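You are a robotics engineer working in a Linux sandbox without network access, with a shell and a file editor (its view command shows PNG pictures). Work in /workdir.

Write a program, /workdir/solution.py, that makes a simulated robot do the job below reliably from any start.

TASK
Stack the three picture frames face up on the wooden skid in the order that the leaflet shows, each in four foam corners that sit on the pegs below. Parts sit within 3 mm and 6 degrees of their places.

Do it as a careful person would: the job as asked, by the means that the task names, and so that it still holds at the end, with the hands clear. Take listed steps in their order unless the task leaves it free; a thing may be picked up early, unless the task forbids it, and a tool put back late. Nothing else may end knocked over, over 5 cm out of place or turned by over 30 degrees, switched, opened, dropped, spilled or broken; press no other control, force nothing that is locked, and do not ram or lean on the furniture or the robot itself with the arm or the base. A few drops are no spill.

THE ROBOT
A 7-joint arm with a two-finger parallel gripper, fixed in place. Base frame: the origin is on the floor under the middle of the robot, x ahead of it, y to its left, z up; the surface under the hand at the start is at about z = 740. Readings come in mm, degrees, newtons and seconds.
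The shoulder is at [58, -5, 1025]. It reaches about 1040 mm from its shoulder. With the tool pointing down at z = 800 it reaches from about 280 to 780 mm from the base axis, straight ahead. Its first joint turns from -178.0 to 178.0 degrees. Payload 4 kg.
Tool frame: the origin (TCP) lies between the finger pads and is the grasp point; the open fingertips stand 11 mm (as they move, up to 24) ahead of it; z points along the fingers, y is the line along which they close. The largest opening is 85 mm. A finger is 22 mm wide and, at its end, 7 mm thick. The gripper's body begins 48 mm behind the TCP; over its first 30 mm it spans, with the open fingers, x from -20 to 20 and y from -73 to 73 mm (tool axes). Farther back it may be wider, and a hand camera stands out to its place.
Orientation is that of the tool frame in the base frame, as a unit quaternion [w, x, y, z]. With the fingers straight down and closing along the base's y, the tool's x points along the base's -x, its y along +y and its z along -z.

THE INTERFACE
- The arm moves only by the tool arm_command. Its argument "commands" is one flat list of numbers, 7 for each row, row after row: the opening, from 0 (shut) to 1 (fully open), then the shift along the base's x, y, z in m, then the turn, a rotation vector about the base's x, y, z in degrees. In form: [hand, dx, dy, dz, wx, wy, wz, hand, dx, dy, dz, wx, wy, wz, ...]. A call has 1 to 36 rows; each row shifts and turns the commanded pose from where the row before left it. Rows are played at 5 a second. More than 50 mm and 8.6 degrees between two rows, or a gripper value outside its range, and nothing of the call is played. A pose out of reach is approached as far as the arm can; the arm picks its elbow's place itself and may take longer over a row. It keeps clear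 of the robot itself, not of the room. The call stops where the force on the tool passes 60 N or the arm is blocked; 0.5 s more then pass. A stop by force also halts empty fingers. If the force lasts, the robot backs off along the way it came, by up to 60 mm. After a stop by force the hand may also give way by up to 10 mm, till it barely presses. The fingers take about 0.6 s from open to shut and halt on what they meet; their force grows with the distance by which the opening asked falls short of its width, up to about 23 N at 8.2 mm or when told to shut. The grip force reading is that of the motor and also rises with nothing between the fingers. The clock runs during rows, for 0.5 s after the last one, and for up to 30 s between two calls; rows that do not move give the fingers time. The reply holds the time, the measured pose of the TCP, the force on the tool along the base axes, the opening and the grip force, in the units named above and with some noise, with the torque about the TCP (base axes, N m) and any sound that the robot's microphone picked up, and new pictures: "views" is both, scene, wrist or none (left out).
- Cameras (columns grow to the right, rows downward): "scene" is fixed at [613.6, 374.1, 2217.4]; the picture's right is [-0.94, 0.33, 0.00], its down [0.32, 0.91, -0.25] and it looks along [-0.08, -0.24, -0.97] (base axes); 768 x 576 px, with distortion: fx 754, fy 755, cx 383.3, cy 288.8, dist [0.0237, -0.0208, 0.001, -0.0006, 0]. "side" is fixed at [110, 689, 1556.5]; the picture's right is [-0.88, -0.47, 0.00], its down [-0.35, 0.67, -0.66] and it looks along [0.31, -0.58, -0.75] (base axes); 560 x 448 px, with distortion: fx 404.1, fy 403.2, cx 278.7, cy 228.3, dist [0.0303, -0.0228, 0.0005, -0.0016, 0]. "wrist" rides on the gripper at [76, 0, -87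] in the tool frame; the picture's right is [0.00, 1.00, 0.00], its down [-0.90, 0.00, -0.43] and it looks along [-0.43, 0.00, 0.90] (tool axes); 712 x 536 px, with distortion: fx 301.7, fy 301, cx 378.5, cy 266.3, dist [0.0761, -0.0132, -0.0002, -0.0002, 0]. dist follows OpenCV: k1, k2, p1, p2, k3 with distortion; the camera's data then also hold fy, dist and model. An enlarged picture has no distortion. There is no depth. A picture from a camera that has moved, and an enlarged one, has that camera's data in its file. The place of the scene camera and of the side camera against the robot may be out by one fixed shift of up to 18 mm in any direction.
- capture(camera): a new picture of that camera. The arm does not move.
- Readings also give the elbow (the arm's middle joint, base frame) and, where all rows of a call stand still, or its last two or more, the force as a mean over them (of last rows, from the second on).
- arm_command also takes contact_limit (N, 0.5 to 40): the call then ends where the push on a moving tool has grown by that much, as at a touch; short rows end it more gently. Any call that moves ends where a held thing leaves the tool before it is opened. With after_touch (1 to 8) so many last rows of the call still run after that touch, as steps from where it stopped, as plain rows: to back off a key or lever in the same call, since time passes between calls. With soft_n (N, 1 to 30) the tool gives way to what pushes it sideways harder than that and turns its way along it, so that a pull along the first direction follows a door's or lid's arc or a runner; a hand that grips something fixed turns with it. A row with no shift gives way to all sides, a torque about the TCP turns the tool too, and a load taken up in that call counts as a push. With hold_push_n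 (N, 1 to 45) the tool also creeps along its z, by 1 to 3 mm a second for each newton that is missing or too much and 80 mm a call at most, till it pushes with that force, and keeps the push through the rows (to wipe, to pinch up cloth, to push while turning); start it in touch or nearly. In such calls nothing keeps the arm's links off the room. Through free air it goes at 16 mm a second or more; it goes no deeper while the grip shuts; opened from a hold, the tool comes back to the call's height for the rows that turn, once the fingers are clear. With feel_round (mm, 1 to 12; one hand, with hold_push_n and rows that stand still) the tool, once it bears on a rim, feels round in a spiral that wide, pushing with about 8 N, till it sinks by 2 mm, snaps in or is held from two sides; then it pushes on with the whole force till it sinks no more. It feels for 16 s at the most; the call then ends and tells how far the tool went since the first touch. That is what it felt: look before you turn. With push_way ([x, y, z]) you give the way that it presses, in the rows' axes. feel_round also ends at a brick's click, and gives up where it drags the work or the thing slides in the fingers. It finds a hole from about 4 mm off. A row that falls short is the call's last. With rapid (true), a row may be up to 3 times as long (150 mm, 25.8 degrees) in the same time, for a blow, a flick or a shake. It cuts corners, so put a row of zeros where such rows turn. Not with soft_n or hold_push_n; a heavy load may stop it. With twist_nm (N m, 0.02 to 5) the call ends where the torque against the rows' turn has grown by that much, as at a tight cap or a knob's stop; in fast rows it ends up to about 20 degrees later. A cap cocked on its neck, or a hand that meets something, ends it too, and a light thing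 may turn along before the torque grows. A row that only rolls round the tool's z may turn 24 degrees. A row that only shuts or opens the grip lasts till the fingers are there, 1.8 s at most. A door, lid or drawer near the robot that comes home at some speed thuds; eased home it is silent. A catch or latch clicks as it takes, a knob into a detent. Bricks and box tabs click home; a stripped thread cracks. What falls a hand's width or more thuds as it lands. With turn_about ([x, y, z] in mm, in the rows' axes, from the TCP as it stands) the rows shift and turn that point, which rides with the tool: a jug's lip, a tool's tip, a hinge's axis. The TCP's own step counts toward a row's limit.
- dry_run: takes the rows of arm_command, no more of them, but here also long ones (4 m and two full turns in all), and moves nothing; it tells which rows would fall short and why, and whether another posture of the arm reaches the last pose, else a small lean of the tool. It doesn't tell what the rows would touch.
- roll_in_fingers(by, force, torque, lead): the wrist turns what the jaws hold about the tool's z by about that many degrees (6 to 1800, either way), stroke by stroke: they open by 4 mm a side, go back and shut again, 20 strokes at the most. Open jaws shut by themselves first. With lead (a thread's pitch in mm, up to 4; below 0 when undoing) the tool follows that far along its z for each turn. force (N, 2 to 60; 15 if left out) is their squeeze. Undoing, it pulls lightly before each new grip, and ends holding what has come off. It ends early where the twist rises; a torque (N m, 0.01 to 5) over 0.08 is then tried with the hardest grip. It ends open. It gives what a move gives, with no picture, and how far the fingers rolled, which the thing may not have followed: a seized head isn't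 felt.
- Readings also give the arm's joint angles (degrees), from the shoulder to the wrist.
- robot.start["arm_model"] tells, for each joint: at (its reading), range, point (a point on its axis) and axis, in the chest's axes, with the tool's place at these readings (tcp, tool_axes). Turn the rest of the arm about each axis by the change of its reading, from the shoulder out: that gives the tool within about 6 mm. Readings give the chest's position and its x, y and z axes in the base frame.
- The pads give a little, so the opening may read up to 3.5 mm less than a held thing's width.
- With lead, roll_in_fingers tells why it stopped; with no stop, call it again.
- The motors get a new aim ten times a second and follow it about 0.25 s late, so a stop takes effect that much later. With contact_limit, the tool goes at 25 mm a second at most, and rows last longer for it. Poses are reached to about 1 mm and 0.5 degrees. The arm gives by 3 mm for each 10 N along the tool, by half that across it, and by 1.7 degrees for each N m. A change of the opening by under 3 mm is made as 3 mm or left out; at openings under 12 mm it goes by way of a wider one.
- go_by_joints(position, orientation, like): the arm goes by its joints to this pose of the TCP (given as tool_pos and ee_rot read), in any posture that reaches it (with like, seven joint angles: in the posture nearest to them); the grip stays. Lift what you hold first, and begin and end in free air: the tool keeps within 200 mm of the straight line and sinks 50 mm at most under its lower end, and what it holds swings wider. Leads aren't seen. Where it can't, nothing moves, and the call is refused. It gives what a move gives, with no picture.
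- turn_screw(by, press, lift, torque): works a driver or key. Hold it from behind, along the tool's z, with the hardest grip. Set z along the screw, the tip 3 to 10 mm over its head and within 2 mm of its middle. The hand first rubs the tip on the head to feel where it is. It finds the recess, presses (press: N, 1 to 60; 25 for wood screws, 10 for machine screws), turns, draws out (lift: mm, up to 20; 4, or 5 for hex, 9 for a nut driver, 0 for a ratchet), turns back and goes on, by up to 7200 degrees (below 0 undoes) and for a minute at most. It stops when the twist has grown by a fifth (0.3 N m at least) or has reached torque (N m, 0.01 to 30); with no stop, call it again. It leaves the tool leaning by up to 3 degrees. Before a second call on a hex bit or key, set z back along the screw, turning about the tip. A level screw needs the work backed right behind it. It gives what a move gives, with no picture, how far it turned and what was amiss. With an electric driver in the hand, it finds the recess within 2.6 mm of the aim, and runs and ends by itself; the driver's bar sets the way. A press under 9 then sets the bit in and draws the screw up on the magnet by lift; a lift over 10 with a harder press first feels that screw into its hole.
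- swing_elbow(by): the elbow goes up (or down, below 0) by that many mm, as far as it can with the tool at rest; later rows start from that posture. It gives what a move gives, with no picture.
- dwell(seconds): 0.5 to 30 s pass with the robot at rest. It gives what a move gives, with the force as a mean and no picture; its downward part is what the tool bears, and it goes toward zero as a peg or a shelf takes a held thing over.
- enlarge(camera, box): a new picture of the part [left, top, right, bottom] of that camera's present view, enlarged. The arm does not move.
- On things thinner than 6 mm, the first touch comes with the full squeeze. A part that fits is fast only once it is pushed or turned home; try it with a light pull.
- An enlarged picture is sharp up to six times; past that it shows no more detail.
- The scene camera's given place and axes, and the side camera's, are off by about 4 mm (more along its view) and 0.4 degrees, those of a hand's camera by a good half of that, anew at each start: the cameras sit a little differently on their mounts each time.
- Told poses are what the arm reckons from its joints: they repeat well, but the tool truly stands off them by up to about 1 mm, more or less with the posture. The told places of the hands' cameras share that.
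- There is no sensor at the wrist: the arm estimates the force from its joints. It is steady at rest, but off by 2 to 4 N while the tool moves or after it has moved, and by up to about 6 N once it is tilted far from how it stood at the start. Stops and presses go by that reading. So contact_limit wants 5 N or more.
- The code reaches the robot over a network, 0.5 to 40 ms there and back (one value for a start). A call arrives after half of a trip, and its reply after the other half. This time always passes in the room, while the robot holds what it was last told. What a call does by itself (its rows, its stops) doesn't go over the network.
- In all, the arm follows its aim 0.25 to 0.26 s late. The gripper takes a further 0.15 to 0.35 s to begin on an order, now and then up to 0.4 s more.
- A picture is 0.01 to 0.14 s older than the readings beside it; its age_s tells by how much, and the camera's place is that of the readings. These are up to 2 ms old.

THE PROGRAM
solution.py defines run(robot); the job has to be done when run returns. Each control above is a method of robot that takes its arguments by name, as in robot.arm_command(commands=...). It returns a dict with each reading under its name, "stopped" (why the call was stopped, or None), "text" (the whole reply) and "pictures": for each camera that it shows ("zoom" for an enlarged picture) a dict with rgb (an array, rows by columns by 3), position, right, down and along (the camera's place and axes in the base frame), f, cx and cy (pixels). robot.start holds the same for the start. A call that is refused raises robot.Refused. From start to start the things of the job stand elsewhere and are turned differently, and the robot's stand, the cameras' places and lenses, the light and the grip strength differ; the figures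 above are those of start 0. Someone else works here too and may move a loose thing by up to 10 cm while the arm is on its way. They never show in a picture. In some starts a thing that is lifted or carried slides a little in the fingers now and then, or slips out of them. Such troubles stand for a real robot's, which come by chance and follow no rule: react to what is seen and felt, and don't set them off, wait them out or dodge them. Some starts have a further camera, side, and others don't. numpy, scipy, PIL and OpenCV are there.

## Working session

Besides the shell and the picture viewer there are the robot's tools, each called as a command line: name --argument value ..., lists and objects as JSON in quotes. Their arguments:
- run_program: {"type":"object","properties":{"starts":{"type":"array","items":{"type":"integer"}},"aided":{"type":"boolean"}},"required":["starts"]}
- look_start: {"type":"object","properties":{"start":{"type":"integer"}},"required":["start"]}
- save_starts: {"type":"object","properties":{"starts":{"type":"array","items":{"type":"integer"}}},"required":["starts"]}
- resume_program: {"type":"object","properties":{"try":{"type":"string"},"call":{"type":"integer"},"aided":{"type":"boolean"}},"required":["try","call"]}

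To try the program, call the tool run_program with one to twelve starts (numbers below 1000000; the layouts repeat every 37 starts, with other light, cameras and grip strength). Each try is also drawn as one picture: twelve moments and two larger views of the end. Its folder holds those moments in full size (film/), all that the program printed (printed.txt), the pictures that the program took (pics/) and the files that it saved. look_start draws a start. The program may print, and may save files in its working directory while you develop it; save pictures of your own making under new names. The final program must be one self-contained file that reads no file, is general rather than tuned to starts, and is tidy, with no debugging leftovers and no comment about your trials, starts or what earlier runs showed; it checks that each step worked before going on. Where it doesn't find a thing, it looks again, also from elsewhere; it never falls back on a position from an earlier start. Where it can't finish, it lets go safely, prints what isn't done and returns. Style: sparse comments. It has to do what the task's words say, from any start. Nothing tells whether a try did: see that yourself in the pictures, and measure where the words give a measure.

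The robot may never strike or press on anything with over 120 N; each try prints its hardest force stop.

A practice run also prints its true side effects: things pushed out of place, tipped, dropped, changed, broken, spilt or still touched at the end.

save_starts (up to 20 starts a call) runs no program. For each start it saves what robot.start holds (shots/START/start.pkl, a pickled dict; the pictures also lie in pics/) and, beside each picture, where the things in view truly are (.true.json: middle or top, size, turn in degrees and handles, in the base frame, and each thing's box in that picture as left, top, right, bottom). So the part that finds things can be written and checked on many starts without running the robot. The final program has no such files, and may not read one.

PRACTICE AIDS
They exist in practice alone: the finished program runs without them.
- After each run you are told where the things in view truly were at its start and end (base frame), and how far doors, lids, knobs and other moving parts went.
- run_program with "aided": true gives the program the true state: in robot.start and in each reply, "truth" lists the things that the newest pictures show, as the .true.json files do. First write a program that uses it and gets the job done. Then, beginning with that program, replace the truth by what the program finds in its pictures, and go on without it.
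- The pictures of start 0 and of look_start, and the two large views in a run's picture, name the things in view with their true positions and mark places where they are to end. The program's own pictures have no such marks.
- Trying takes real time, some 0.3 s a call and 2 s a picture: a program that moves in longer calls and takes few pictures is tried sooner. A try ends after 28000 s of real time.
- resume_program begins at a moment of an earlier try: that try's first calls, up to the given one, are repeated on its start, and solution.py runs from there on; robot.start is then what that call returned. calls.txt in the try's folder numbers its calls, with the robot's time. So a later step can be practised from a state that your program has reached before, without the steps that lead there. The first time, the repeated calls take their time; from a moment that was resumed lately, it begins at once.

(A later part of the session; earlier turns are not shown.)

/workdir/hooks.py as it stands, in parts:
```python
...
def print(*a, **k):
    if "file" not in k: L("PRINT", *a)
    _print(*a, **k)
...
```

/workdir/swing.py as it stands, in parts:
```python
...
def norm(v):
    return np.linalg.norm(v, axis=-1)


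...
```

run_program --starts '[1003,1010,1017,1024,1031,1038,1045,1052,1059,1066,1073,1080]'

```text
start 1003: the program ran to its end; ended at 737 s after 427 calls; force stops 0; side effects: none; picture: runs/029_start1003/film.png
truly, at the start (base frame, mm): wooden skid middle [535.0, 37.0, 757.0], turned 2.0 degrees; foam stacking corner middle [367.0, -162.0, 765.0], turned -168.0 degrees; foam stacking corner middle [477.0, -89.0, 765.0], turned -87.0 degrees; foam stacking corner middle [347.0, 12.0, 759.0], turned 116.0 degrees; foam stacking corner middle [565.0, 192.0, 763.0], turned -17.0 degrees; black picture frame middle [403.0, 265.0, 754.0], turned -163.0 degrees; foam stacking corner middle [630.0, -335.0, 763.0], turned -103.0 degrees; foam stacking corner middle [473.0, -195.0, 765.0], turned -88.0 degrees; foam stacking corner middle [543.0, -188.0, 765.0], turned 101.0 degrees; foam stacking corner middle [805.0, -246.0, 759.0], turned 29.0 degrees; red picture frame middle [626.0, 419.0, 754.0], turned -19.0 degrees; foam stacking corner middle [474.0, -308.0, 765.0], turned -69.0 degrees; foam stacking corner middle [504.0, -450.0, 759.0], turned 167.0 degrees; foam stacking corner middle [553.0, -275.0, 765.0], turned 93.0 degrees; foam stacking corner middle [645.0, -236.0, 765.0], turned 48.0 degrees; gold picture frame middle [363.0, 464.0, 753.0], turned -92.0 degrees
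truly, at the end (base frame, mm): wooden skid middle [535.0, 37.0, 757.0], turned 2.0 degrees; foam stacking corner middle [609.0, -14.0, 817.0], turned 92.0 degrees; foam stacking corner middle [465.0, -16.0, 786.0], turned 1.0 degrees; foam stacking corner middle [606.0, 91.0, 786.0], turned -178.0 degrees; foam stacking corner middle [609.0, -13.0, 786.0], turned 92.0 degrees; black picture frame middle [535.0, 37.0, 789.0], turned -179.0 degrees; foam stacking corner middle [609.0, -14.0, 848.0], turned 92.0 degrees; foam stacking corner middle [465.0, -17.0, 817.0], turned 1.0 degrees; foam stacking corner middle [462.0, 87.0, 786.0], turned -88.0 degrees; foam stacking corner middle [607.0, 92.0, 848.0], turned -178.0 degrees; red picture frame middle [536.0, 36.0, 820.0], turned 1.0 degrees; foam stacking corner middle [464.0, -16.0, 848.0], turned 2.0 degrees; foam stacking corner middle [463.0, 87.0, 848.0], turned -88.0 degrees; foam stacking corner middle [463.0, 88.0, 817.0], turned -88.0 degrees; foam stacking corner middle [606.0, 91.0, 817.0], turned -178.0 degrees; gold picture frame middle [536.0, 37.0, 851.0], turned -179.0 degrees
Setback: the corner slipped out of the fingers.
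Setback: there is no clear way.
Done: the three frames are stacked.

start 1010: the program ran to its end; ended at 610 s after 365 calls; force stops 0; side effects: none; picture: runs/029_start1010/film.png
truly, at the start (base frame, mm): wooden skid middle [467.0, 172.0, 757.0], turned -92.0 degrees; foam stacking corner middle [326.0, 90.0, 759.0], turned -79.0 degrees; foam stacking corner middle [315.0, 181.0, 759.0], turned 50.0 degrees; foam stacking corner middle [768.0, -244.0, 759.0], turned 107.0 degrees; foam stacking corner middle [608.0, 94.0, 759.0], turned 159.0 degrees; black picture frame middle [375.0, 410.0, 754.0], turned -4.0 degrees; foam stacking corner middle [373.0, -305.0, 759.0], turned 87.0 degrees; foam stacking corner middle [421.0, -128.0, 765.0], turned 44.0 degrees; foam stacking corner middle [503.0, -95.0, 765.0], turned -91.0 degrees; foam stacking corner middle [607.0, -28.0, 765.0], turned -145.0 degrees; red picture frame middle [575.0, 526.0, 754.0], turned 156.0 degrees; foam stacking corner middle [339.0, -143.0, 765.0], turned -83.0 degrees; foam stacking corner middle [457.0, -251.0, 759.0], turned 151.0 degrees; foam stacking corner middle [284.0, -44.0, 762.0], turned 88.0 degrees; foam stacking corner middle [556.0, -168.0, 765.0], turned -134.0 degrees; gold picture frame middle [348.0, 598.0, 754.0], turned 164.0 degrees
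truly, at the end (base frame, mm): wooden skid middle [467.0, 171.0, 757.0], turned -92.0 degrees; foam stacking corner middle [418.0, 245.0, 786.0], turned -92.0 degrees; foam stacking corner middle [516.0, 97.0, 786.0], turned 88.0 degrees; foam stacking corner middle [412.0, 101.0, 848.0], turned -2.0 degrees; foam stacking corner middle [521.0, 241.0, 786.0], turned 178.0 degrees; black picture frame middle [467.0, 171.0, 789.0], turned 88.0 degrees; foam stacking corner middle [418.0, 246.0, 848.0], turned -92.0 degrees; foam stacking corner middle [418.0, 246.0, 817.0], turned -92.0 degrees; foam stacking corner middle [517.0, 97.0, 817.0], turned 88.0 degrees; foam stacking corner middle [412.0, 101.0, 786.0], turned -2.0 degrees; red picture frame middle [467.0, 171.0, 820.0], turned -92.0 degrees; foam stacking corner middle [412.0, 101.0, 817.0], turned -2.0 degrees; foam stacking corner middle [522.0, 241.0, 848.0], turned 178.0 degrees; foam stacking corner middle [521.0, 241.0, 817.0], turned 178.0 degrees; foam stacking corner middle [517.0, 96.0, 848.0], turned 88.0 degrees; gold picture frame middle [466.0, 171.0, 851.0], turned -92.0 degrees
Done: the three frames are stacked.

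start 1017: the program ran to its end; ended at 634 s after 391 calls; force stops 0; side effects: none; picture: runs/029_start1017/film.png
truly, at the start (base frame, mm): wooden skid middle [427.0, 428.0, 757.0], turned -43.0 degrees; foam stacking corner middle [544.0, 502.0, 759.0], turned -46.0 degrees; foam stacking corner middle [582.0, 80.0, 765.0], turned -3.0 degrees; foam stacking corner middle [256.0, 385.0, 759.0], turned 16.0 degrees; foam stacking corner middle [662.0, 392.0, 765.0], turned 151.0 degrees; black picture frame middle [221.0, 540.0, 754.0], turned 45.0 degrees; foam stacking corner middle [433.0, 224.0, 765.0], turned 14.0 degrees; foam stacking corner middle [578.0, 232.0, 765.0], turned -43.0 degrees; foam stacking corner middle [635.0, 288.0, 765.0], turned -46.0 degrees; foam stacking corner middle [734.0, 163.0, 759.0], turned -37.0 degrees; red picture frame middle [288.0, 716.0, 754.0], turned -45.0 degrees; foam stacking corner middle [374.0, 292.0, 759.0], turned 129.0 degrees; foam stacking corner middle [668.0, 128.0, 763.0], turned -143.0 degrees; foam stacking corner middle [816.0, 361.0, 759.0], turned 123.0 degrees; foam stacking corner middle [859.0, 255.0, 759.0], turned 43.0 degrees; gold picture frame middle [78.0, 655.0, 754.0], turned -136.0 degrees
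truly, at the end (base frame, mm): wooden skid middle [427.0, 428.0, 757.0], turned -43.0 degrees; foam stacking corner middle [516.0, 417.0, 786.0], turned 137.0 degrees; foam stacking corner middle [445.0, 340.0, 817.0], turned 48.0 degrees; foam stacking corner middle [339.0, 438.0, 786.0], turned -43.0 degrees; foam stacking corner middle [516.0, 416.0, 817.0], turned 137.0 degrees; black picture frame middle [428.0, 428.0, 789.0], turned 137.0 degrees; foam stacking corner middle [445.0, 340.0, 786.0], turned 48.0 degrees; foam stacking corner middle [412.0, 514.0, 817.0], turned -133.0 degrees; foam stacking corner middle [339.0, 437.0, 817.0], turned -43.0 degrees; foam stacking corner middle [339.0, 437.0, 848.0], turned -43.0 degrees; red picture frame middle [429.0, 427.0, 820.0], turned -43.0 degrees; foam stacking corner middle [411.0, 514.0, 786.0], turned -133.0 degrees; foam stacking corner middle [517.0, 416.0, 848.0], turned 137.0 degrees; foam stacking corner middle [411.0, 515.0, 848.0], turned -133.0 degrees; foam stacking corner middle [445.0, 340.0, 848.0], turned 48.0 degrees; gold picture frame middle [427.0, 427.0, 851.0], turned -43.0 degrees
Done: the three frames are stacked.

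start 1024: the program ran to its end; ended at 698 s after 413 calls; force stops 0; side effects: none; picture: runs/029_start1024/film.png
truly, at the start (base frame, mm): wooden skid middle [498.0, 24.0, 757.0], turned -91.0 degrees; foam stacking corner middle [657.0, 15.0, 759.0], turned 7.0 degrees; foam stacking corner middle [355.0, 11.0, 759.0], turned 136.0 degrees; foam stacking corner middle [338.0, -361.0, 763.0], turned -72.0 degrees; foam stacking corner middle [333.0, -127.0, 762.0], turned -94.0 degrees; black picture frame middle [438.0, 225.0, 754.0], turned 0.0 degrees; foam stacking corner middle [452.0, -405.0, 759.0], turned 61.0 degrees; foam stacking corner middle [473.0, -245.0, 765.0], turned -88.0 degrees; foam stacking corner middle [553.0, -245.0, 765.0], turned -91.0 degrees; foam stacking corner middle [772.0, -415.0, 759.0], turned 114.0 degrees; red picture frame middle [610.0, 302.0, 754.0], turned -90.0 degrees; foam stacking corner middle [629.0, -443.0, 759.0], turned -166.0 degrees; foam stacking corner middle [657.0, -316.0, 765.0], turned -6.0 degrees; foam stacking corner middle [543.0, -140.0, 765.0], turned -64.0 degrees; foam stacking corner middle [546.0, -447.0, 759.0], turned 106.0 degrees; gold picture frame middle [427.0, 454.0, 754.0], turned 151.0 degrees
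truly, at the end (base frame, mm): wooden skid middle [498.0, 24.0, 757.0], turned -91.0 degrees; foam stacking corner middle [551.0, 96.0, 786.0], turned 179.0 degrees; foam stacking corner middle [550.0, -49.0, 786.0], turned 89.0 degrees; foam stacking corner middle [447.0, -48.0, 817.0], turned 0.0 degrees; foam stacking corner middle [446.0, -47.0, 786.0], turned 0.0 degrees; black picture frame middle [500.0, 25.0, 789.0], turned 89.0 degrees; foam stacking corner middle [551.0, -50.0, 848.0], turned 90.0 degrees; foam stacking corner middle [550.0, -49.0, 817.0], turned 89.0 degrees; foam stacking corner middle [552.0, 96.0, 817.0], turned 179.0 degrees; foam stacking corner middle [447.0, -48.0, 848.0], turned 0.0 degrees; red picture frame middle [499.0, 23.0, 820.0], turned -91.0 degrees; foam stacking corner middle [447.0, 97.0, 848.0], turned -91.0 degrees; foam stacking corner middle [448.0, 97.0, 817.0], turned -91.0 degrees; foam stacking corner middle [448.0, 97.0, 786.0], turned -91.0 degrees; foam stacking corner middle [552.0, 95.0, 848.0], turned 179.0 degrees; gold picture frame middle [498.0, 24.0, 851.0], turned 90.0 degrees
Setback: the grip on the corner failed.
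Done: the three frames are stacked.

start 1031: the program ran to its end; ended at 767 s after 422 calls; force stops 0; side effects: none; picture: runs/029_start1031/film.png
truly, at the start (base frame, mm): wooden skid middle [481.0, -97.0, 757.0], turned -9.0 degrees; foam stacking corner middle [315.0, -146.0, 759.0], turned -97.0 degrees; foam stacking corner middle [305.0, -23.0, 759.0], turned -88.0 degrees; foam stacking corner middle [503.0, -265.0, 765.0], turned 179.0 degrees; foam stacking corner middle [606.0, -249.0, 765.0], turned -131.0 degrees; black picture frame middle [368.0, 140.0, 754.0], turned -2.0 degrees; foam stacking corner middle [651.0, -529.0, 759.0], turned 19.0 degrees; foam stacking corner middle [423.0, -345.0, 765.0], turned -88.0 degrees; foam stacking corner middle [503.0, -345.0, 765.0], turned -91.0 degrees; foam stacking corner middle [349.0, -559.0, 759.0], turned 107.0 degrees; red picture frame middle [564.0, 296.0, 754.0], turned -60.0 degrees; foam stacking corner middle [328.0, -311.0, 765.0], turned -129.0 degrees; foam stacking corner middle [441.0, -261.0, 765.0], turned -92.0 degrees; foam stacking corner middle [606.0, -420.0, 765.0], turned 113.0 degrees; foam stacking corner middle [298.0, -396.0, 764.0], turned -103.0 degrees; gold picture frame middle [373.0, 337.0, 754.0], turned 89.0 degrees
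truly, at the end (base frame, mm): wooden skid middle [482.0, -97.0, 757.0], turned -9.0 degrees; foam stacking corner middle [403.0, -136.0, 786.0], turned -9.0 degrees; foam stacking corner middle [545.0, -160.0, 786.0], turned 81.0 degrees; foam stacking corner middle [561.0, -57.0, 786.0], turned 171.0 degrees; foam stacking corner middle [562.0, -57.0, 817.0], turned 171.0 degrees; black picture frame middle [482.0, -97.0, 789.0], turned -9.0 degrees; foam stacking corner middle [403.0, -136.0, 848.0], turned -9.0 degrees; foam stacking corner middle [403.0, -136.0, 817.0], turned -10.0 degrees; foam stacking corner middle [420.0, -34.0, 817.0], turned -100.0 degrees; foam stacking corner middle [545.0, -161.0, 848.0], turned 81.0 degrees; red picture frame middle [482.0, -97.0, 820.0], turned -9.0 degrees; foam stacking corner middle [545.0, -161.0, 817.0], turned 81.0 degrees; foam stacking corner middle [420.0, -34.0, 786.0], turned -99.0 degrees; foam stacking corner middle [563.0, -57.0, 848.0], turned 171.0 degrees; foam stacking corner middle [420.0, -34.0, 848.0], turned -99.0 degrees; gold picture frame middle [483.0, -96.0, 851.0], turned 171.0 degrees
Setback: the corner slipped out of the fingers.
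Done: the three frames are stacked.

start 1038: the program ran to its end; ended at 639 s after 381 calls; force stops 0; side effects: none; picture: runs/029_start1038/film.png
truly, at the start (base frame, mm): wooden skid middle [450.0, -37.0, 757.0], turned -87.0 degrees; foam stacking corner middle [391.0, -215.0, 765.0], turned -49.0 degrees; foam stacking corner middle [309.0, -87.0, 759.0], turned -141.0 degrees; foam stacking corner middle [593.0, 7.0, 759.0], turned -87.0 degrees; foam stacking corner middle [697.0, -486.0, 759.0], turned -38.0 degrees; black picture frame middle [377.0, 185.0, 754.0], turned -5.0 degrees; foam stacking corner middle [293.0, -292.0, 764.0], turned -121.0 degrees; foam stacking corner middle [423.0, -295.0, 765.0], turned -88.0 degrees; foam stacking corner middle [513.0, -297.0, 765.0], turned -64.0 degrees; foam stacking corner middle [523.0, -201.0, 765.0], turned 55.0 degrees; red picture frame middle [555.0, 246.0, 754.0], turned -95.0 degrees; foam stacking corner middle [326.0, -406.0, 765.0], turned -142.0 degrees; foam stacking corner middle [732.0, -341.0, 759.0], turned -177.0 degrees; foam stacking corner middle [595.0, -216.0, 765.0], turned -1.0 degrees; foam stacking corner middle [430.0, -465.0, 759.0], turned -15.0 degrees; gold picture frame middle [375.0, 407.0, 754.0], turned 66.0 degrees
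truly, at the end (base frame, mm): wooden skid middle [450.0, -37.0, 757.0], turned -87.0 degrees; foam stacking corner middle [402.0, -111.0, 786.0], turned 3.0 degrees; foam stacking corner middle [506.0, -106.0, 786.0], turned 93.0 degrees; foam stacking corner middle [498.0, 38.0, 786.0], turned -177.0 degrees; foam stacking corner middle [401.0, -111.0, 848.0], turned 3.0 degrees; black picture frame middle [450.0, -37.0, 789.0], turned -87.0 degrees; foam stacking corner middle [402.0, -111.0, 817.0], turned 3.0 degrees; foam stacking corner middle [498.0, 38.0, 817.0], turned -176.0 degrees; foam stacking corner middle [394.0, 33.0, 817.0], turned -86.0 degrees; foam stacking corner middle [394.0, 33.0, 786.0], turned -87.0 degrees; red picture frame middle [450.0, -37.0, 820.0], turned -87.0 degrees; foam stacking corner middle [505.0, -106.0, 848.0], turned 93.0 degrees; foam stacking corner middle [498.0, 38.0, 848.0], turned -177.0 degrees; foam stacking corner middle [506.0, -107.0, 817.0], turned 93.0 degrees; foam stacking corner middle [394.0, 34.0, 848.0], turned -86.0 degrees; gold picture frame middle [449.0, -37.0, 851.0], turned 93.0 degrees
Done: the three frames are stacked.

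start 1045: the program ran to its end; ended at 693 s after 417 calls; force stops 0; side effects: none; picture: runs/029_start1045/film.png
truly, at the start (base frame, mm): wooden skid middle [373.0, 338.0, 757.0], turned -40.0 degrees; foam stacking corner middle [316.0, 160.0, 759.0], turned 94.0 degrees; foam stacking corner middle [655.0, 255.0, 765.0], turned 69.0 degrees; foam stacking corner middle [236.0, 258.0, 759.0], turned 116.0 degrees; foam stacking corner middle [570.0, 345.0, 763.0], turned -107.0 degrees; black picture frame middle [162.0, 433.0, 754.0], turned 131.0 degrees; foam stacking corner middle [488.0, 44.0, 765.0], turned -42.0 degrees; foam stacking corner middle [543.0, 126.0, 765.0], turned -43.0 degrees; foam stacking corner middle [600.0, 182.0, 765.0], turned -46.0 degrees; foam stacking corner middle [666.0, 106.0, 765.0], turned 9.0 degrees; red picture frame middle [235.0, 599.0, 754.0], turned -49.0 degrees; foam stacking corner middle [557.0, -23.0, 765.0], turned -93.0 degrees; foam stacking corner middle [528.0, 234.0, 765.0], turned -168.0 degrees; foam stacking corner middle [818.0, 255.0, 759.0], turned -115.0 degrees; foam stacking corner middle [463.0, 170.0, 765.0], turned -114.0 degrees; gold picture frame middle [54.0, 545.0, 754.0], turned 41.0 degrees
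truly, at the end (base frame, mm): wooden skid middle [373.0, 338.0, 757.0], turned -40.0 degrees; foam stacking corner middle [351.0, 424.0, 786.0], turned -130.0 degrees; foam stacking corner middle [396.0, 251.0, 817.0], turned 51.0 degrees; foam stacking corner middle [461.0, 332.0, 786.0], turned 140.0 degrees; foam stacking corner middle [462.0, 331.0, 817.0], turned 141.0 degrees; black picture frame middle [374.0, 338.0, 789.0], turned 140.0 degrees; foam stacking corner middle [462.0, 331.0, 848.0], turned 140.0 degrees; foam stacking corner middle [352.0, 424.0, 817.0], turned -130.0 degrees; foam stacking corner middle [284.0, 344.0, 817.0], turned -40.0 degrees; foam stacking corner middle [352.0, 424.0, 848.0], turned -130.0 degrees; red picture frame middle [374.0, 338.0, 820.0], turned -40.0 degrees; foam stacking corner middle [284.0, 343.0, 848.0], turned -40.0 degrees; foam stacking corner middle [285.0, 344.0, 786.0], turned -39.0 degrees; foam stacking corner middle [396.0, 251.0, 848.0], turned 51.0 degrees; foam stacking corner middle [396.0, 252.0, 786.0], turned 50.0 degrees; gold picture frame middle [373.0, 337.0, 851.0], turned 140.0 degrees
Setback: the grip on the corner failed.
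Setback: the corner slipped out of the fingers.
Done: the three frames are stacked.

start 1052: the program ran to its end; ended at 610 s after 371 calls; force stops 0; side effects: none; picture: runs/029_start1052/film.png
truly, at the start (base frame, mm): wooden skid middle [463.0, -41.0, 757.0], turned -90.0 degrees; foam stacking corner middle [350.0, -194.0, 765.0], turned -81.0 degrees; foam stacking corner middle [318.0, 0.0, 759.0], turned -91.0 degrees; foam stacking corner middle [605.0, -19.0, 759.0], turned -53.0 degrees; foam stacking corner middle [509.0, -215.0, 765.0], turned -74.0 degrees; black picture frame middle [355.0, 180.0, 754.0], turned 169.0 degrees; foam stacking corner middle [343.0, -295.0, 765.0], turned -178.0 degrees; foam stacking corner middle [423.0, -295.0, 765.0], turned -88.0 degrees; foam stacking corner middle [503.0, -295.0, 765.0], turned -91.0 degrees; foam stacking corner middle [607.0, -287.0, 765.0], turned -18.0 degrees; red picture frame middle [554.0, 255.0, 754.0], turned -92.0 degrees; foam stacking corner middle [561.0, -478.0, 759.0], turned -45.0 degrees; foam stacking corner middle [479.0, -380.0, 765.0], turned -94.0 degrees; foam stacking corner middle [353.0, -391.0, 765.0], turned 149.0 degrees; foam stacking corner middle [590.0, -205.0, 765.0], turned 19.0 degrees; gold picture frame middle [387.0, 370.0, 754.0], turned -7.0 degrees
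truly, at the end (base frame, mm): wooden skid middle [463.0, -41.0, 757.0], turned -90.0 degrees; foam stacking corner middle [411.0, -113.0, 786.0], turned 0.0 degrees; foam stacking corner middle [515.0, 31.0, 786.0], turned 180.0 degrees; foam stacking corner middle [514.0, -113.0, 786.0], turned 91.0 degrees; foam stacking corner middle [411.0, 30.0, 786.0], turned -90.0 degrees; black picture frame middle [462.0, -42.0, 789.0], turned 90.0 degrees; foam stacking corner middle [410.0, -113.0, 817.0], turned 0.0 degrees; foam stacking corner middle [411.0, 30.0, 817.0], turned -90.0 degrees; foam stacking corner middle [515.0, 30.0, 817.0], turned 180.0 degrees; foam stacking corner middle [515.0, -113.0, 848.0], turned 91.0 degrees; red picture frame middle [462.0, -42.0, 820.0], turned -90.0 degrees; foam stacking corner middle [410.0, -114.0, 848.0], turned 1.0 degrees; foam stacking corner middle [516.0, 31.0, 848.0], turned 180.0 degrees; foam stacking corner middle [411.0, 31.0, 848.0], turned -90.0 degrees; foam stacking corner middle [515.0, -113.0, 817.0], turned 91.0 degrees; gold picture frame middle [462.0, -41.0, 851.0], turned -90.0 degrees
Done: the three frames are stacked.

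start 1059: the program ran to its end; ended at 684 s after 401 calls; force stops 0; side effects: none; picture: runs/029_start1059/film.png
truly, at the start (base frame, mm): wooden skid middle [455.0, 276.0, 757.0], turned -89.0 degrees; foam stacking corner middle [355.0, -91.0, 765.0], turned 106.0 degrees; foam stacking corner middle [314.0, 198.0, 759.0], turned -174.0 degrees; foam stacking corner middle [309.0, 281.0, 759.0], turned 7.0 degrees; foam stacking corner middle [592.0, 309.0, 759.0], turned 50.0 degrees; black picture frame middle [344.0, 501.0, 754.0], turned -168.0 degrees; foam stacking corner middle [467.0, -81.0, 765.0], turned -110.0 degrees; foam stacking corner middle [423.0, 5.0, 765.0], turned -88.0 degrees; foam stacking corner middle [503.0, 5.0, 765.0], turned -91.0 degrees; foam stacking corner middle [768.0, -100.0, 759.0], turned 131.0 degrees; red picture frame middle [621.0, 612.0, 754.0], turned -177.0 degrees; foam stacking corner middle [452.0, -196.0, 759.0], turned -99.0 degrees; foam stacking corner middle [425.0, 84.0, 765.0], turned -148.0 degrees; foam stacking corner middle [573.0, 20.0, 765.0], turned 120.0 degrees; foam stacking corner middle [562.0, 113.0, 765.0], turned -63.0 degrees; gold picture frame middle [352.0, 721.0, 753.0], turned 107.0 degrees
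truly, at the end (base frame, mm): wooden skid middle [454.0, 276.0, 757.0], turned -90.0 degrees; foam stacking corner middle [506.0, 350.0, 848.0], turned -179.0 degrees; foam stacking corner middle [402.0, 348.0, 786.0], turned -90.0 degrees; foam stacking corner middle [506.0, 348.0, 786.0], turned -179.0 degrees; foam stacking corner middle [507.0, 205.0, 786.0], turned 91.0 degrees; black picture frame middle [455.0, 276.0, 789.0], turned -90.0 degrees; foam stacking corner middle [507.0, 205.0, 848.0], turned 91.0 degrees; foam stacking corner middle [506.0, 349.0, 817.0], turned -179.0 degrees; foam stacking corner middle [402.0, 348.0, 817.0], turned -89.0 degrees; foam stacking corner middle [403.0, 204.0, 848.0], turned 1.0 degrees; red picture frame middle [454.0, 277.0, 820.0], turned -90.0 degrees; foam stacking corner middle [401.0, 349.0, 848.0], turned -89.0 degrees; foam stacking corner middle [403.0, 204.0, 786.0], turned 0.0 degrees; foam stacking corner middle [403.0, 204.0, 817.0], turned 0.0 degrees; foam stacking corner middle [507.0, 205.0, 817.0], turned 91.0 degrees; gold picture frame middle [454.0, 278.0, 851.0], turned -89.0 degrees
Done: the three frames are stacked.

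start 1066: the program ran to its end; ended at 872 s after 491 calls; force stops 0; side effects: none; picture: runs/029_start1066/film.png
truly, at the start (base frame, mm): wooden skid middle [563.0, 265.0, 757.0], turned -90.0 degrees; foam stacking corner middle [496.0, -185.0, 759.0], turned -178.0 degrees; foam stacking corner middle [437.0, 78.0, 765.0], turned -21.0 degrees; foam stacking corner middle [716.0, -212.0, 759.0], turned -82.0 degrees; foam stacking corner middle [429.0, -77.0, 765.0], turned 129.0 degrees; black picture frame middle [642.0, 487.0, 754.0], turned 168.0 degrees; foam stacking corner middle [413.0, 284.0, 759.0], turned -59.0 degrees; foam stacking corner middle [523.0, 5.0, 765.0], turned -88.0 degrees; foam stacking corner middle [603.0, 5.0, 765.0], turned -91.0 degrees; foam stacking corner middle [713.0, 182.0, 759.0], turned 81.0 degrees; red picture frame middle [693.0, 642.0, 754.0], turned 178.0 degrees; foam stacking corner middle [601.0, -182.0, 759.0], turned -42.0 degrees; foam stacking corner middle [416.0, 192.0, 759.0], turned -158.0 degrees; foam stacking corner middle [837.0, -63.0, 759.0], turned -121.0 degrees; foam stacking corner middle [683.0, -17.0, 765.0], turned -52.0 degrees; gold picture frame middle [458.0, 555.0, 754.0], turned -179.0 degrees
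truly, at the end (base frame, mm): wooden skid middle [563.0, 265.0, 757.0], turned -90.0 degrees; foam stacking corner middle [512.0, 337.0, 848.0], turned -90.0 degrees; foam stacking corner middle [512.0, 192.0, 786.0], turned 0.0 degrees; foam stacking corner middle [512.0, 192.0, 848.0], turned 0.0 degrees; foam stacking corner middle [513.0, 192.0, 817.0], turned 0.0 degrees; black picture frame middle [564.0, 264.0, 789.0], turned -90.0 degrees; foam stacking corner middle [616.0, 192.0, 786.0], turned 90.0 degrees; foam stacking corner middle [616.0, 192.0, 817.0], turned 89.0 degrees; foam stacking corner middle [616.0, 337.0, 817.0], turned 180.0 degrees; foam stacking corner middle [616.0, 336.0, 786.0], turned 180.0 degrees; red picture frame middle [564.0, 264.0, 820.0], turned -90.0 degrees; foam stacking corner middle [617.0, 337.0, 848.0], turned -179.0 degrees; foam stacking corner middle [512.0, 336.0, 786.0], turned -90.0 degrees; foam stacking corner middle [616.0, 193.0, 848.0], turned 89.0 degrees; foam stacking corner middle [512.0, 336.0, 817.0], turned -89.0 degrees; gold picture frame middle [565.0, 265.0, 851.0], turned -90.0 degrees
Setback: the grip on the corner failed.
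Setback: the corner slipped out of the fingers.
Done: the three frames are stacked.

start 1073: the program ran to its end; ended at 660 s after 391 calls; force stops 0; side effects: none; picture: runs/029_start1073/film.png
truly, at the start (base frame, mm): wooden skid middle [469.0, 17.0, 757.0], turned -92.0 degrees; foam stacking corner middle [330.0, 92.0, 759.0], turned 53.0 degrees; foam stacking corner middle [492.0, -493.0, 759.0], turned 101.0 degrees; foam stacking corner middle [616.0, 37.0, 759.0], turned -174.0 degrees; foam stacking corner middle [358.0, -261.0, 765.0], turned -9.0 degrees; black picture frame middle [382.0, 247.0, 754.0], turned 3.0 degrees; foam stacking corner middle [324.0, -59.0, 759.0], turned 119.0 degrees; foam stacking corner middle [429.0, -245.0, 765.0], turned -90.0 degrees; foam stacking corner middle [508.0, -247.0, 765.0], turned -93.0 degrees; foam stacking corner middle [476.0, -165.0, 765.0], turned 11.0 degrees; red picture frame middle [567.0, 391.0, 754.0], turned -161.0 degrees; foam stacking corner middle [367.0, -157.0, 765.0], turned -41.0 degrees; foam stacking corner middle [596.0, -292.0, 765.0], turned -13.0 degrees; foam stacking corner middle [317.0, -380.0, 763.0], turned -101.0 degrees; foam stacking corner middle [684.0, -423.0, 759.0], turned -31.0 degrees; gold picture frame middle [380.0, 434.0, 754.0], turned 86.0 degrees
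truly, at the end (base frame, mm): wooden skid middle [469.0, 17.0, 757.0], turned -92.0 degrees; foam stacking corner middle [524.0, 86.0, 786.0], turned 178.0 degrees; foam stacking corner middle [414.0, -53.0, 848.0], turned -2.0 degrees; foam stacking corner middle [519.0, -56.0, 786.0], turned 88.0 degrees; foam stacking corner middle [415.0, -53.0, 817.0], turned -2.0 degrees; black picture frame middle [469.0, 17.0, 789.0], turned 88.0 degrees; foam stacking corner middle [420.0, 91.0, 786.0], turned -92.0 degrees; foam stacking corner middle [524.0, 87.0, 817.0], turned 178.0 degrees; foam stacking corner middle [420.0, 91.0, 817.0], turned -92.0 degrees; foam stacking corner middle [415.0, -53.0, 786.0], turned -1.0 degrees; red picture frame middle [470.0, 17.0, 820.0], turned -92.0 degrees; foam stacking corner middle [519.0, -56.0, 817.0], turned 89.0 degrees; foam stacking corner middle [519.0, -57.0, 848.0], turned 89.0 degrees; foam stacking corner middle [525.0, 87.0, 848.0], turned 178.0 degrees; foam stacking corner middle [420.0, 92.0, 848.0], turned -92.0 degrees; gold picture frame middle [469.0, 16.0, 851.0], turned 87.0 degrees
Setback: the grip on the corner failed.
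Done: the three frames are stacked.

start 1080: the program ran to its end; ended at 792 s after 423 calls; force stops 0; side effects: none; picture: runs/029_start1080/film.png
truly, at the start (base frame, mm): wooden skid middle [348.0, 442.0, 757.0], turned -54.0 degrees; foam stacking corner middle [297.0, 273.0, 759.0], turned 112.0 degrees; foam stacking corner middle [619.0, 32.0, 759.0], turned -112.0 degrees; foam stacking corner middle [482.0, 315.0, 765.0], turned 73.0 degrees; foam stacking corner middle [534.0, 378.0, 765.0], turned -15.0 degrees; black picture frame middle [151.0, 540.0, 754.0], turned 45.0 degrees; foam stacking corner middle [406.0, 126.0, 759.0], turned 137.0 degrees; foam stacking corner middle [508.0, 232.0, 765.0], turned -43.0 degrees; foam stacking corner middle [564.0, 288.0, 765.0], turned -46.0 degrees; foam stacking corner middle [840.0, 330.0, 759.0], turned 80.0 degrees; red picture frame middle [218.0, 716.0, 754.0], turned -45.0 degrees; foam stacking corner middle [537.0, 108.0, 765.0], turned 133.0 degrees; foam stacking corner middle [603.0, 148.0, 764.0], turned 84.0 degrees; foam stacking corner middle [786.0, 198.0, 759.0], turned -23.0 degrees; foam stacking corner middle [683.0, 315.0, 765.0], turned 94.0 degrees; gold picture frame middle [4.0, 659.0, 754.0], turned 89.0 degrees
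truly, at the end (base frame, mm): wooden skid middle [348.0, 442.0, 757.0], turned -54.0 degrees; foam stacking corner middle [433.0, 415.0, 786.0], turned 126.0 degrees; foam stacking corner middle [349.0, 530.0, 848.0], turned -144.0 degrees; foam stacking corner middle [348.0, 531.0, 786.0], turned -144.0 degrees; foam stacking corner middle [265.0, 469.0, 786.0], turned -54.0 degrees; black picture frame middle [349.0, 442.0, 789.0], turned 126.0 degrees; foam stacking corner middle [349.0, 530.0, 817.0], turned -144.0 degrees; foam stacking corner middle [349.0, 354.0, 786.0], turned 36.0 degrees; foam stacking corner middle [434.0, 415.0, 817.0], turned 126.0 degrees; foam stacking corner middle [350.0, 353.0, 848.0], turned 37.0 degrees; red picture frame middle [350.0, 441.0, 820.0], turned 126.0 degrees; foam stacking corner middle [350.0, 353.0, 817.0], turned 36.0 degrees; foam stacking corner middle [434.0, 415.0, 848.0], turned 126.0 degrees; foam stacking corner middle [265.0, 469.0, 848.0], turned -54.0 degrees; foam stacking corner middle [265.0, 469.0, 817.0], turned -54.0 degrees; gold picture frame middle [349.0, 442.0, 851.0], turned 126.0 degrees
Setback: the gold frame slipped out of the fingers.
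Done: the three frames are stacked.
```

```bash
cd /workdir && cat ends.py && cat > ends29.txt <<'EOF'
1003|535 37 2|609 -14 817 92,465 -16 786 1,606 91 786 -178,609 -13 786 92,609 -14 848 92,465 -17 817 1,462 87 786 -88,607 92 848 -178,464 -16 848 2,463 87 848 -88,463 88 817 -88,606 91 817 -178|535 37 789 -179,536 36 820 1,536 37 851 -179
1010|467 171 -92|418 245 786 -92,516 97 786 88,412 101 848 -2,521 241 786 178,418 246 848 -92,418 246 817 -92,517 97 817 88,412 101 786 -2,412 101 817 -2,522 241 848 178,521 241 817 178,517 96 848 88|467 171 789 88,467 171 820 -92,466 171 851 -92
1017|427 428 -43|516 417 786 137,445 340 817 48,339 438 786 -43,516 416 817 137,445 340 786 48,412 514 817 -133,339 437 817 -43,339 437 848 -43,411 514 786 -133,517 416 848 137,411 515 848 -133,445 340 848 48|428 428 789 137,429 427 820 -43,427 427 851 -43
1024|498 24 -91|551 96 786 179,550 -49 786 89,447 -48 817 0,446 -47 786 0,551 -50 848 90,550 -49 817 89,552 96 817 179,447 -48 848 0,447 97 848 -91,448 97 817 -91,448 97 786 -91,552 95 848 179|500 25 789 89,499 23 820 -91,498 24 851 90
1031|482 -97 -9|403 -136 786 -9,545 -160 786 81,561 -57 786 171,562 -57 817 171,403 -136 848 -9,403 -136 817 -10,420 -34 817 -100,545 -161 848 81,545 -161 817 81,420 -34 786 -99,563 -57 848 171,420 -34 848 -99|482 -97 789 -9,482 -97 820 -9,483 -96 851 171
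1038|450 -37 -87|402 -111 786 3,506 -106 786 93,498 38 786 -177,401 -111 848 3,402 -111 817 3,498 38 817 -176,394 33 817 -86,394 33 786 -87,505 -106 848 93,498 38 848 -177,506 -107 817 93,394 34 848 -86|450 -37 789 -87,450 -37 820 -87,449 -37 851 93
1045|373 338 -40|351 424 786 -130,396 251 817 51,461 332 786 140,462 331 817 141,462 331 848 140,352 424 817 -130,284 344 817 -40,352 424 848 -130,284 343 848 -40,285 344 786 -39,396 251 848 51,396 252 786 50|374 338 789 140,374 338 820 -40,373 337 851 140
1052|463 -41 -90|411 -113 786 0,515 31 786 180,514 -113 786 91,411 30 786 -90,410 -113 817 0,411 30 817 -90,515 30 817 180,515 -113 848 91,410 -114 848 1,516 31 848 180,411 31 848 -90,515 -113 817 91|462 -42 789 90,462 -42 820 -90,462 -41 851 -90
1059|454 276 -90|506 350 848 -179,402 348 786 -90,506 348 786 -179,507 205 786 91,507 205 848 91,506 349 817 -179,402 348 817 -89,403 204 848 1,401 349 848 -89,403 204 786 0,403 204 817 0,507 205 817 91|455 276 789 -90,454 277 820 -90,454 278 851 -89
1066|563 265 -90|512 337 848 -90,512 192 786 0,512 192 848 0,513 192 817 0,616 192 786 90,616 192 817 89,616 337 817 180,616 336 786 180,617 337 848 -179,512 336 786 -90,616 193 848 89,512 336 817 -89|564 264 789 -90,564 264 820 -90,565 265 851 -90
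1073|469 17 -92|524 86 786 178,414 -53 848 -2,519 -56 786 88,415 -53 817 -2,420 91 786 -92,524 87 817 178,420 91 817 -92,415 -53 786 -1,519 -56 817 89,519 -57 848 89,525 87 848 178,420 92 848 -92|469 17 789 88,470 17 820 -92,469 16 851 87
1080|348 442 -54|433 415 786 126,349 530 848 -144,348 531 786 -144,265 469 786 -54,349 530 817 -144,349 354 786 36,434 415 817 126,350 353 848 37,350 353 817 36,434 415 848 126,265 469 848 -54,265 469 817 -54|349 442 789 126,350 441 820 126,349 442 851 126
EOF
python3 ends.py ends29.txt; cmp solution.py runs/029_start1080/solution.py && echo same file
```

```text
import sys,numpy as np
# line: start | skid x y yaw | corners x y z yaw ... | black red gold: x y z yaw
for line in open(sys.argv[1]):
    if not line.strip(): continue
    s,sk,cs,fs=line.split('|'); sx,sy,sa=map(float,sk.split())
    C=np.array(cs.replace(',',' ').split(),float).reshape(-1,4); F=np.array(fs.replace(',',' ').split(),float).reshape(-1,4)
    a=np.radians(sa); R=np.array([[np.cos(a),np.sin(a)],[-np.sin(a),np.cos(a)]])
    p=(C[:,:2]-[sx,sy])@R.T; e=np.linalg.norm(np.abs(p)-[71.8,51.8],axis=1)
    k=np.where(p[:,1]<0,np.where(p[:,0]<0,0,1),np.where(p[:,0]>0,2,3)); dy=(C[:,3]-sa-90*k+180)%360-180
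    slots={(int(q),int(z)) for q,z in zip(k,C[:,2])}
    full=slots=={(q,z) for q in range(4) for z in (786,817,848)}
    f=np.linalg.norm(F[:,:2]-[sx,sy],axis=1); fy=(F[:,3]-sa+90)%180-90
    print(s,'12 slots filled',full,f'corner max {e.max():.1f} mm {np.abs(dy).max():.0f} deg | frames z',F[:,2].astype(int),f'max {f.max():.1f} mm {np.abs(fy).max():.0f} deg')
1003 12 slots filled True corner max 2.3 mm 1 deg | frames z [789 820 851] max 1.4 mm 1 deg
1010 12 slots filled True corner max 1.6 mm 0 deg | frames z [789 820 851] max 1.0 mm 0 deg
1017 12 slots filled True corner max 2.3 mm 1 deg | frames z [789 820 851] max 2.2 mm 0 deg
1024 12 slots filled True corner max 2.8 mm 1 deg | frames z [789 820 851] max 2.2 mm 1 deg
1031 12 slots filled True corner max 2.0 mm 1 deg | frames z [789 820 851] max 1.4 mm 0 deg
1038 12 slots filled True corner max 2.1 mm 1 deg | frames z [789 820 851] max 1.0 mm 0 deg
1045 12 slots filled True corner max 1.7 mm 1 deg | frames z [789 820 851] max 1.0 mm 0 deg
1052 12 slots filled True corner max 1.7 mm 1 deg | frames z [789 820 851] max 1.4 mm 0 deg
1059 12 slots filled True corner max 2.2 mm 1 deg | frames z [789 820 851] max 2.0 mm 1 deg
1066 12 slots filled True corner max 2.2 mm 1 deg | frames z [789 820 851] max 2.0 mm 0 deg
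1073 12 slots filled True corner max 1.7 mm 1 deg | frames z [789 820 851] max 1.0 mm 1 deg
1080 12 slots filled True corner max 2.0 mm 1 deg | frames z [789 820 851] max 2.2 mm 0 deg
same file
```

View /workdir/runs/029_start1080/film.png

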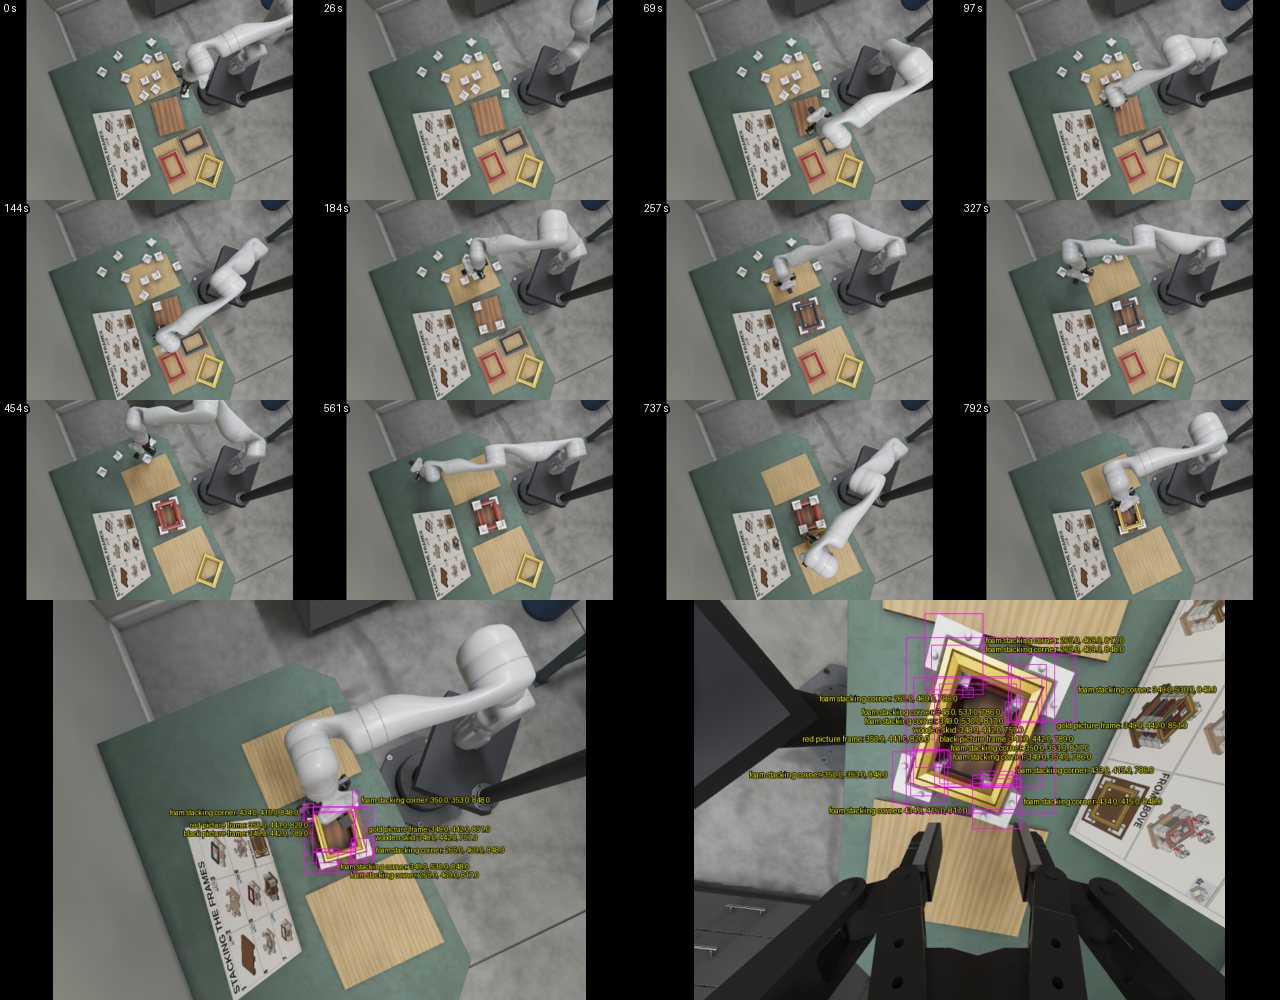

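```bash
cd /workdir && cat > t40.py <<'EOF'
import numpy as np
rows=[];fr=[]
for f in ('ends22.txt','ends23.txt','ends29.txt'):
  for line in open(f):
    if not line.strip(): continue
    s,sk,cs,fs=line.split('|'); sx,sy,sa=map(float,sk.split())
    C=np.array(cs.replace(',',' ').split(),float).reshape(-1,4); F=np.array(fs.replace(',',' ').split(),float).reshape(-1,4)
    if len(C)<12 or C[:,2].min()<780: continue
    def loc(sa,c): a=np.radians(sa); R=np.array([[np.cos(a),np.sin(a)],[-np.sin(a),np.cos(a)]]); return (C[:,:2]-c)@R.T
    low=C[:,2]<800
    best=min(((np.square(np.abs(loc(sa+d,[sx+u,sy+v]))-[72,52])[low].sum(),d,u,v) for d in np.linspace(-.5,.5,11) for u in (-.5,-.25,0,.25,.5) for v in (-.5,-.25,0,.25,.5)))
    p=loc(sa+best[1],[sx+best[2],sy+best[3]])
    for q,z in zip(p,C[:,2]): rows.append((int(s),z,*(np.abs(q)-[72,52])))
    for g in F: fr.append((g[2],np.hypot(g[0]-sx-best[2],g[1]-sy-best[3])))
r=np.array(rows)
for z in (786,817,848):
    e=r[r[:,1]==z][:,2:]; n=np.linalg.norm(e,axis=1); print(z,len(e),'mean outward',e.mean(0).round(2),'sd',e.std(0).round(2),'max',n.max().round(2),'p95',np.percentile(n,95).round(2))
fr=np.array(fr)
for z in (789,820,851): n=fr[fr[:,0]==z][:,1]; print(z,'mean',n.mean().round(2),'max',n.max().round(2))
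EOF
python3 t40.py
```

```text
786 112 mean outward [-0.06 -0.08] sd [0.41 0.33] max 1.14 p95 0.91
817 112 mean outward [0.09 0.12] sd [0.64 0.58] max 1.94 p95 1.54
848 112 mean outward [0.29 0.27] sd [0.74 0.68] max 2.13 p95 1.68
789 mean 0.73 max 1.68
820 mean 0.84 max 1.95
851 mean 0.75 max 1.82
```

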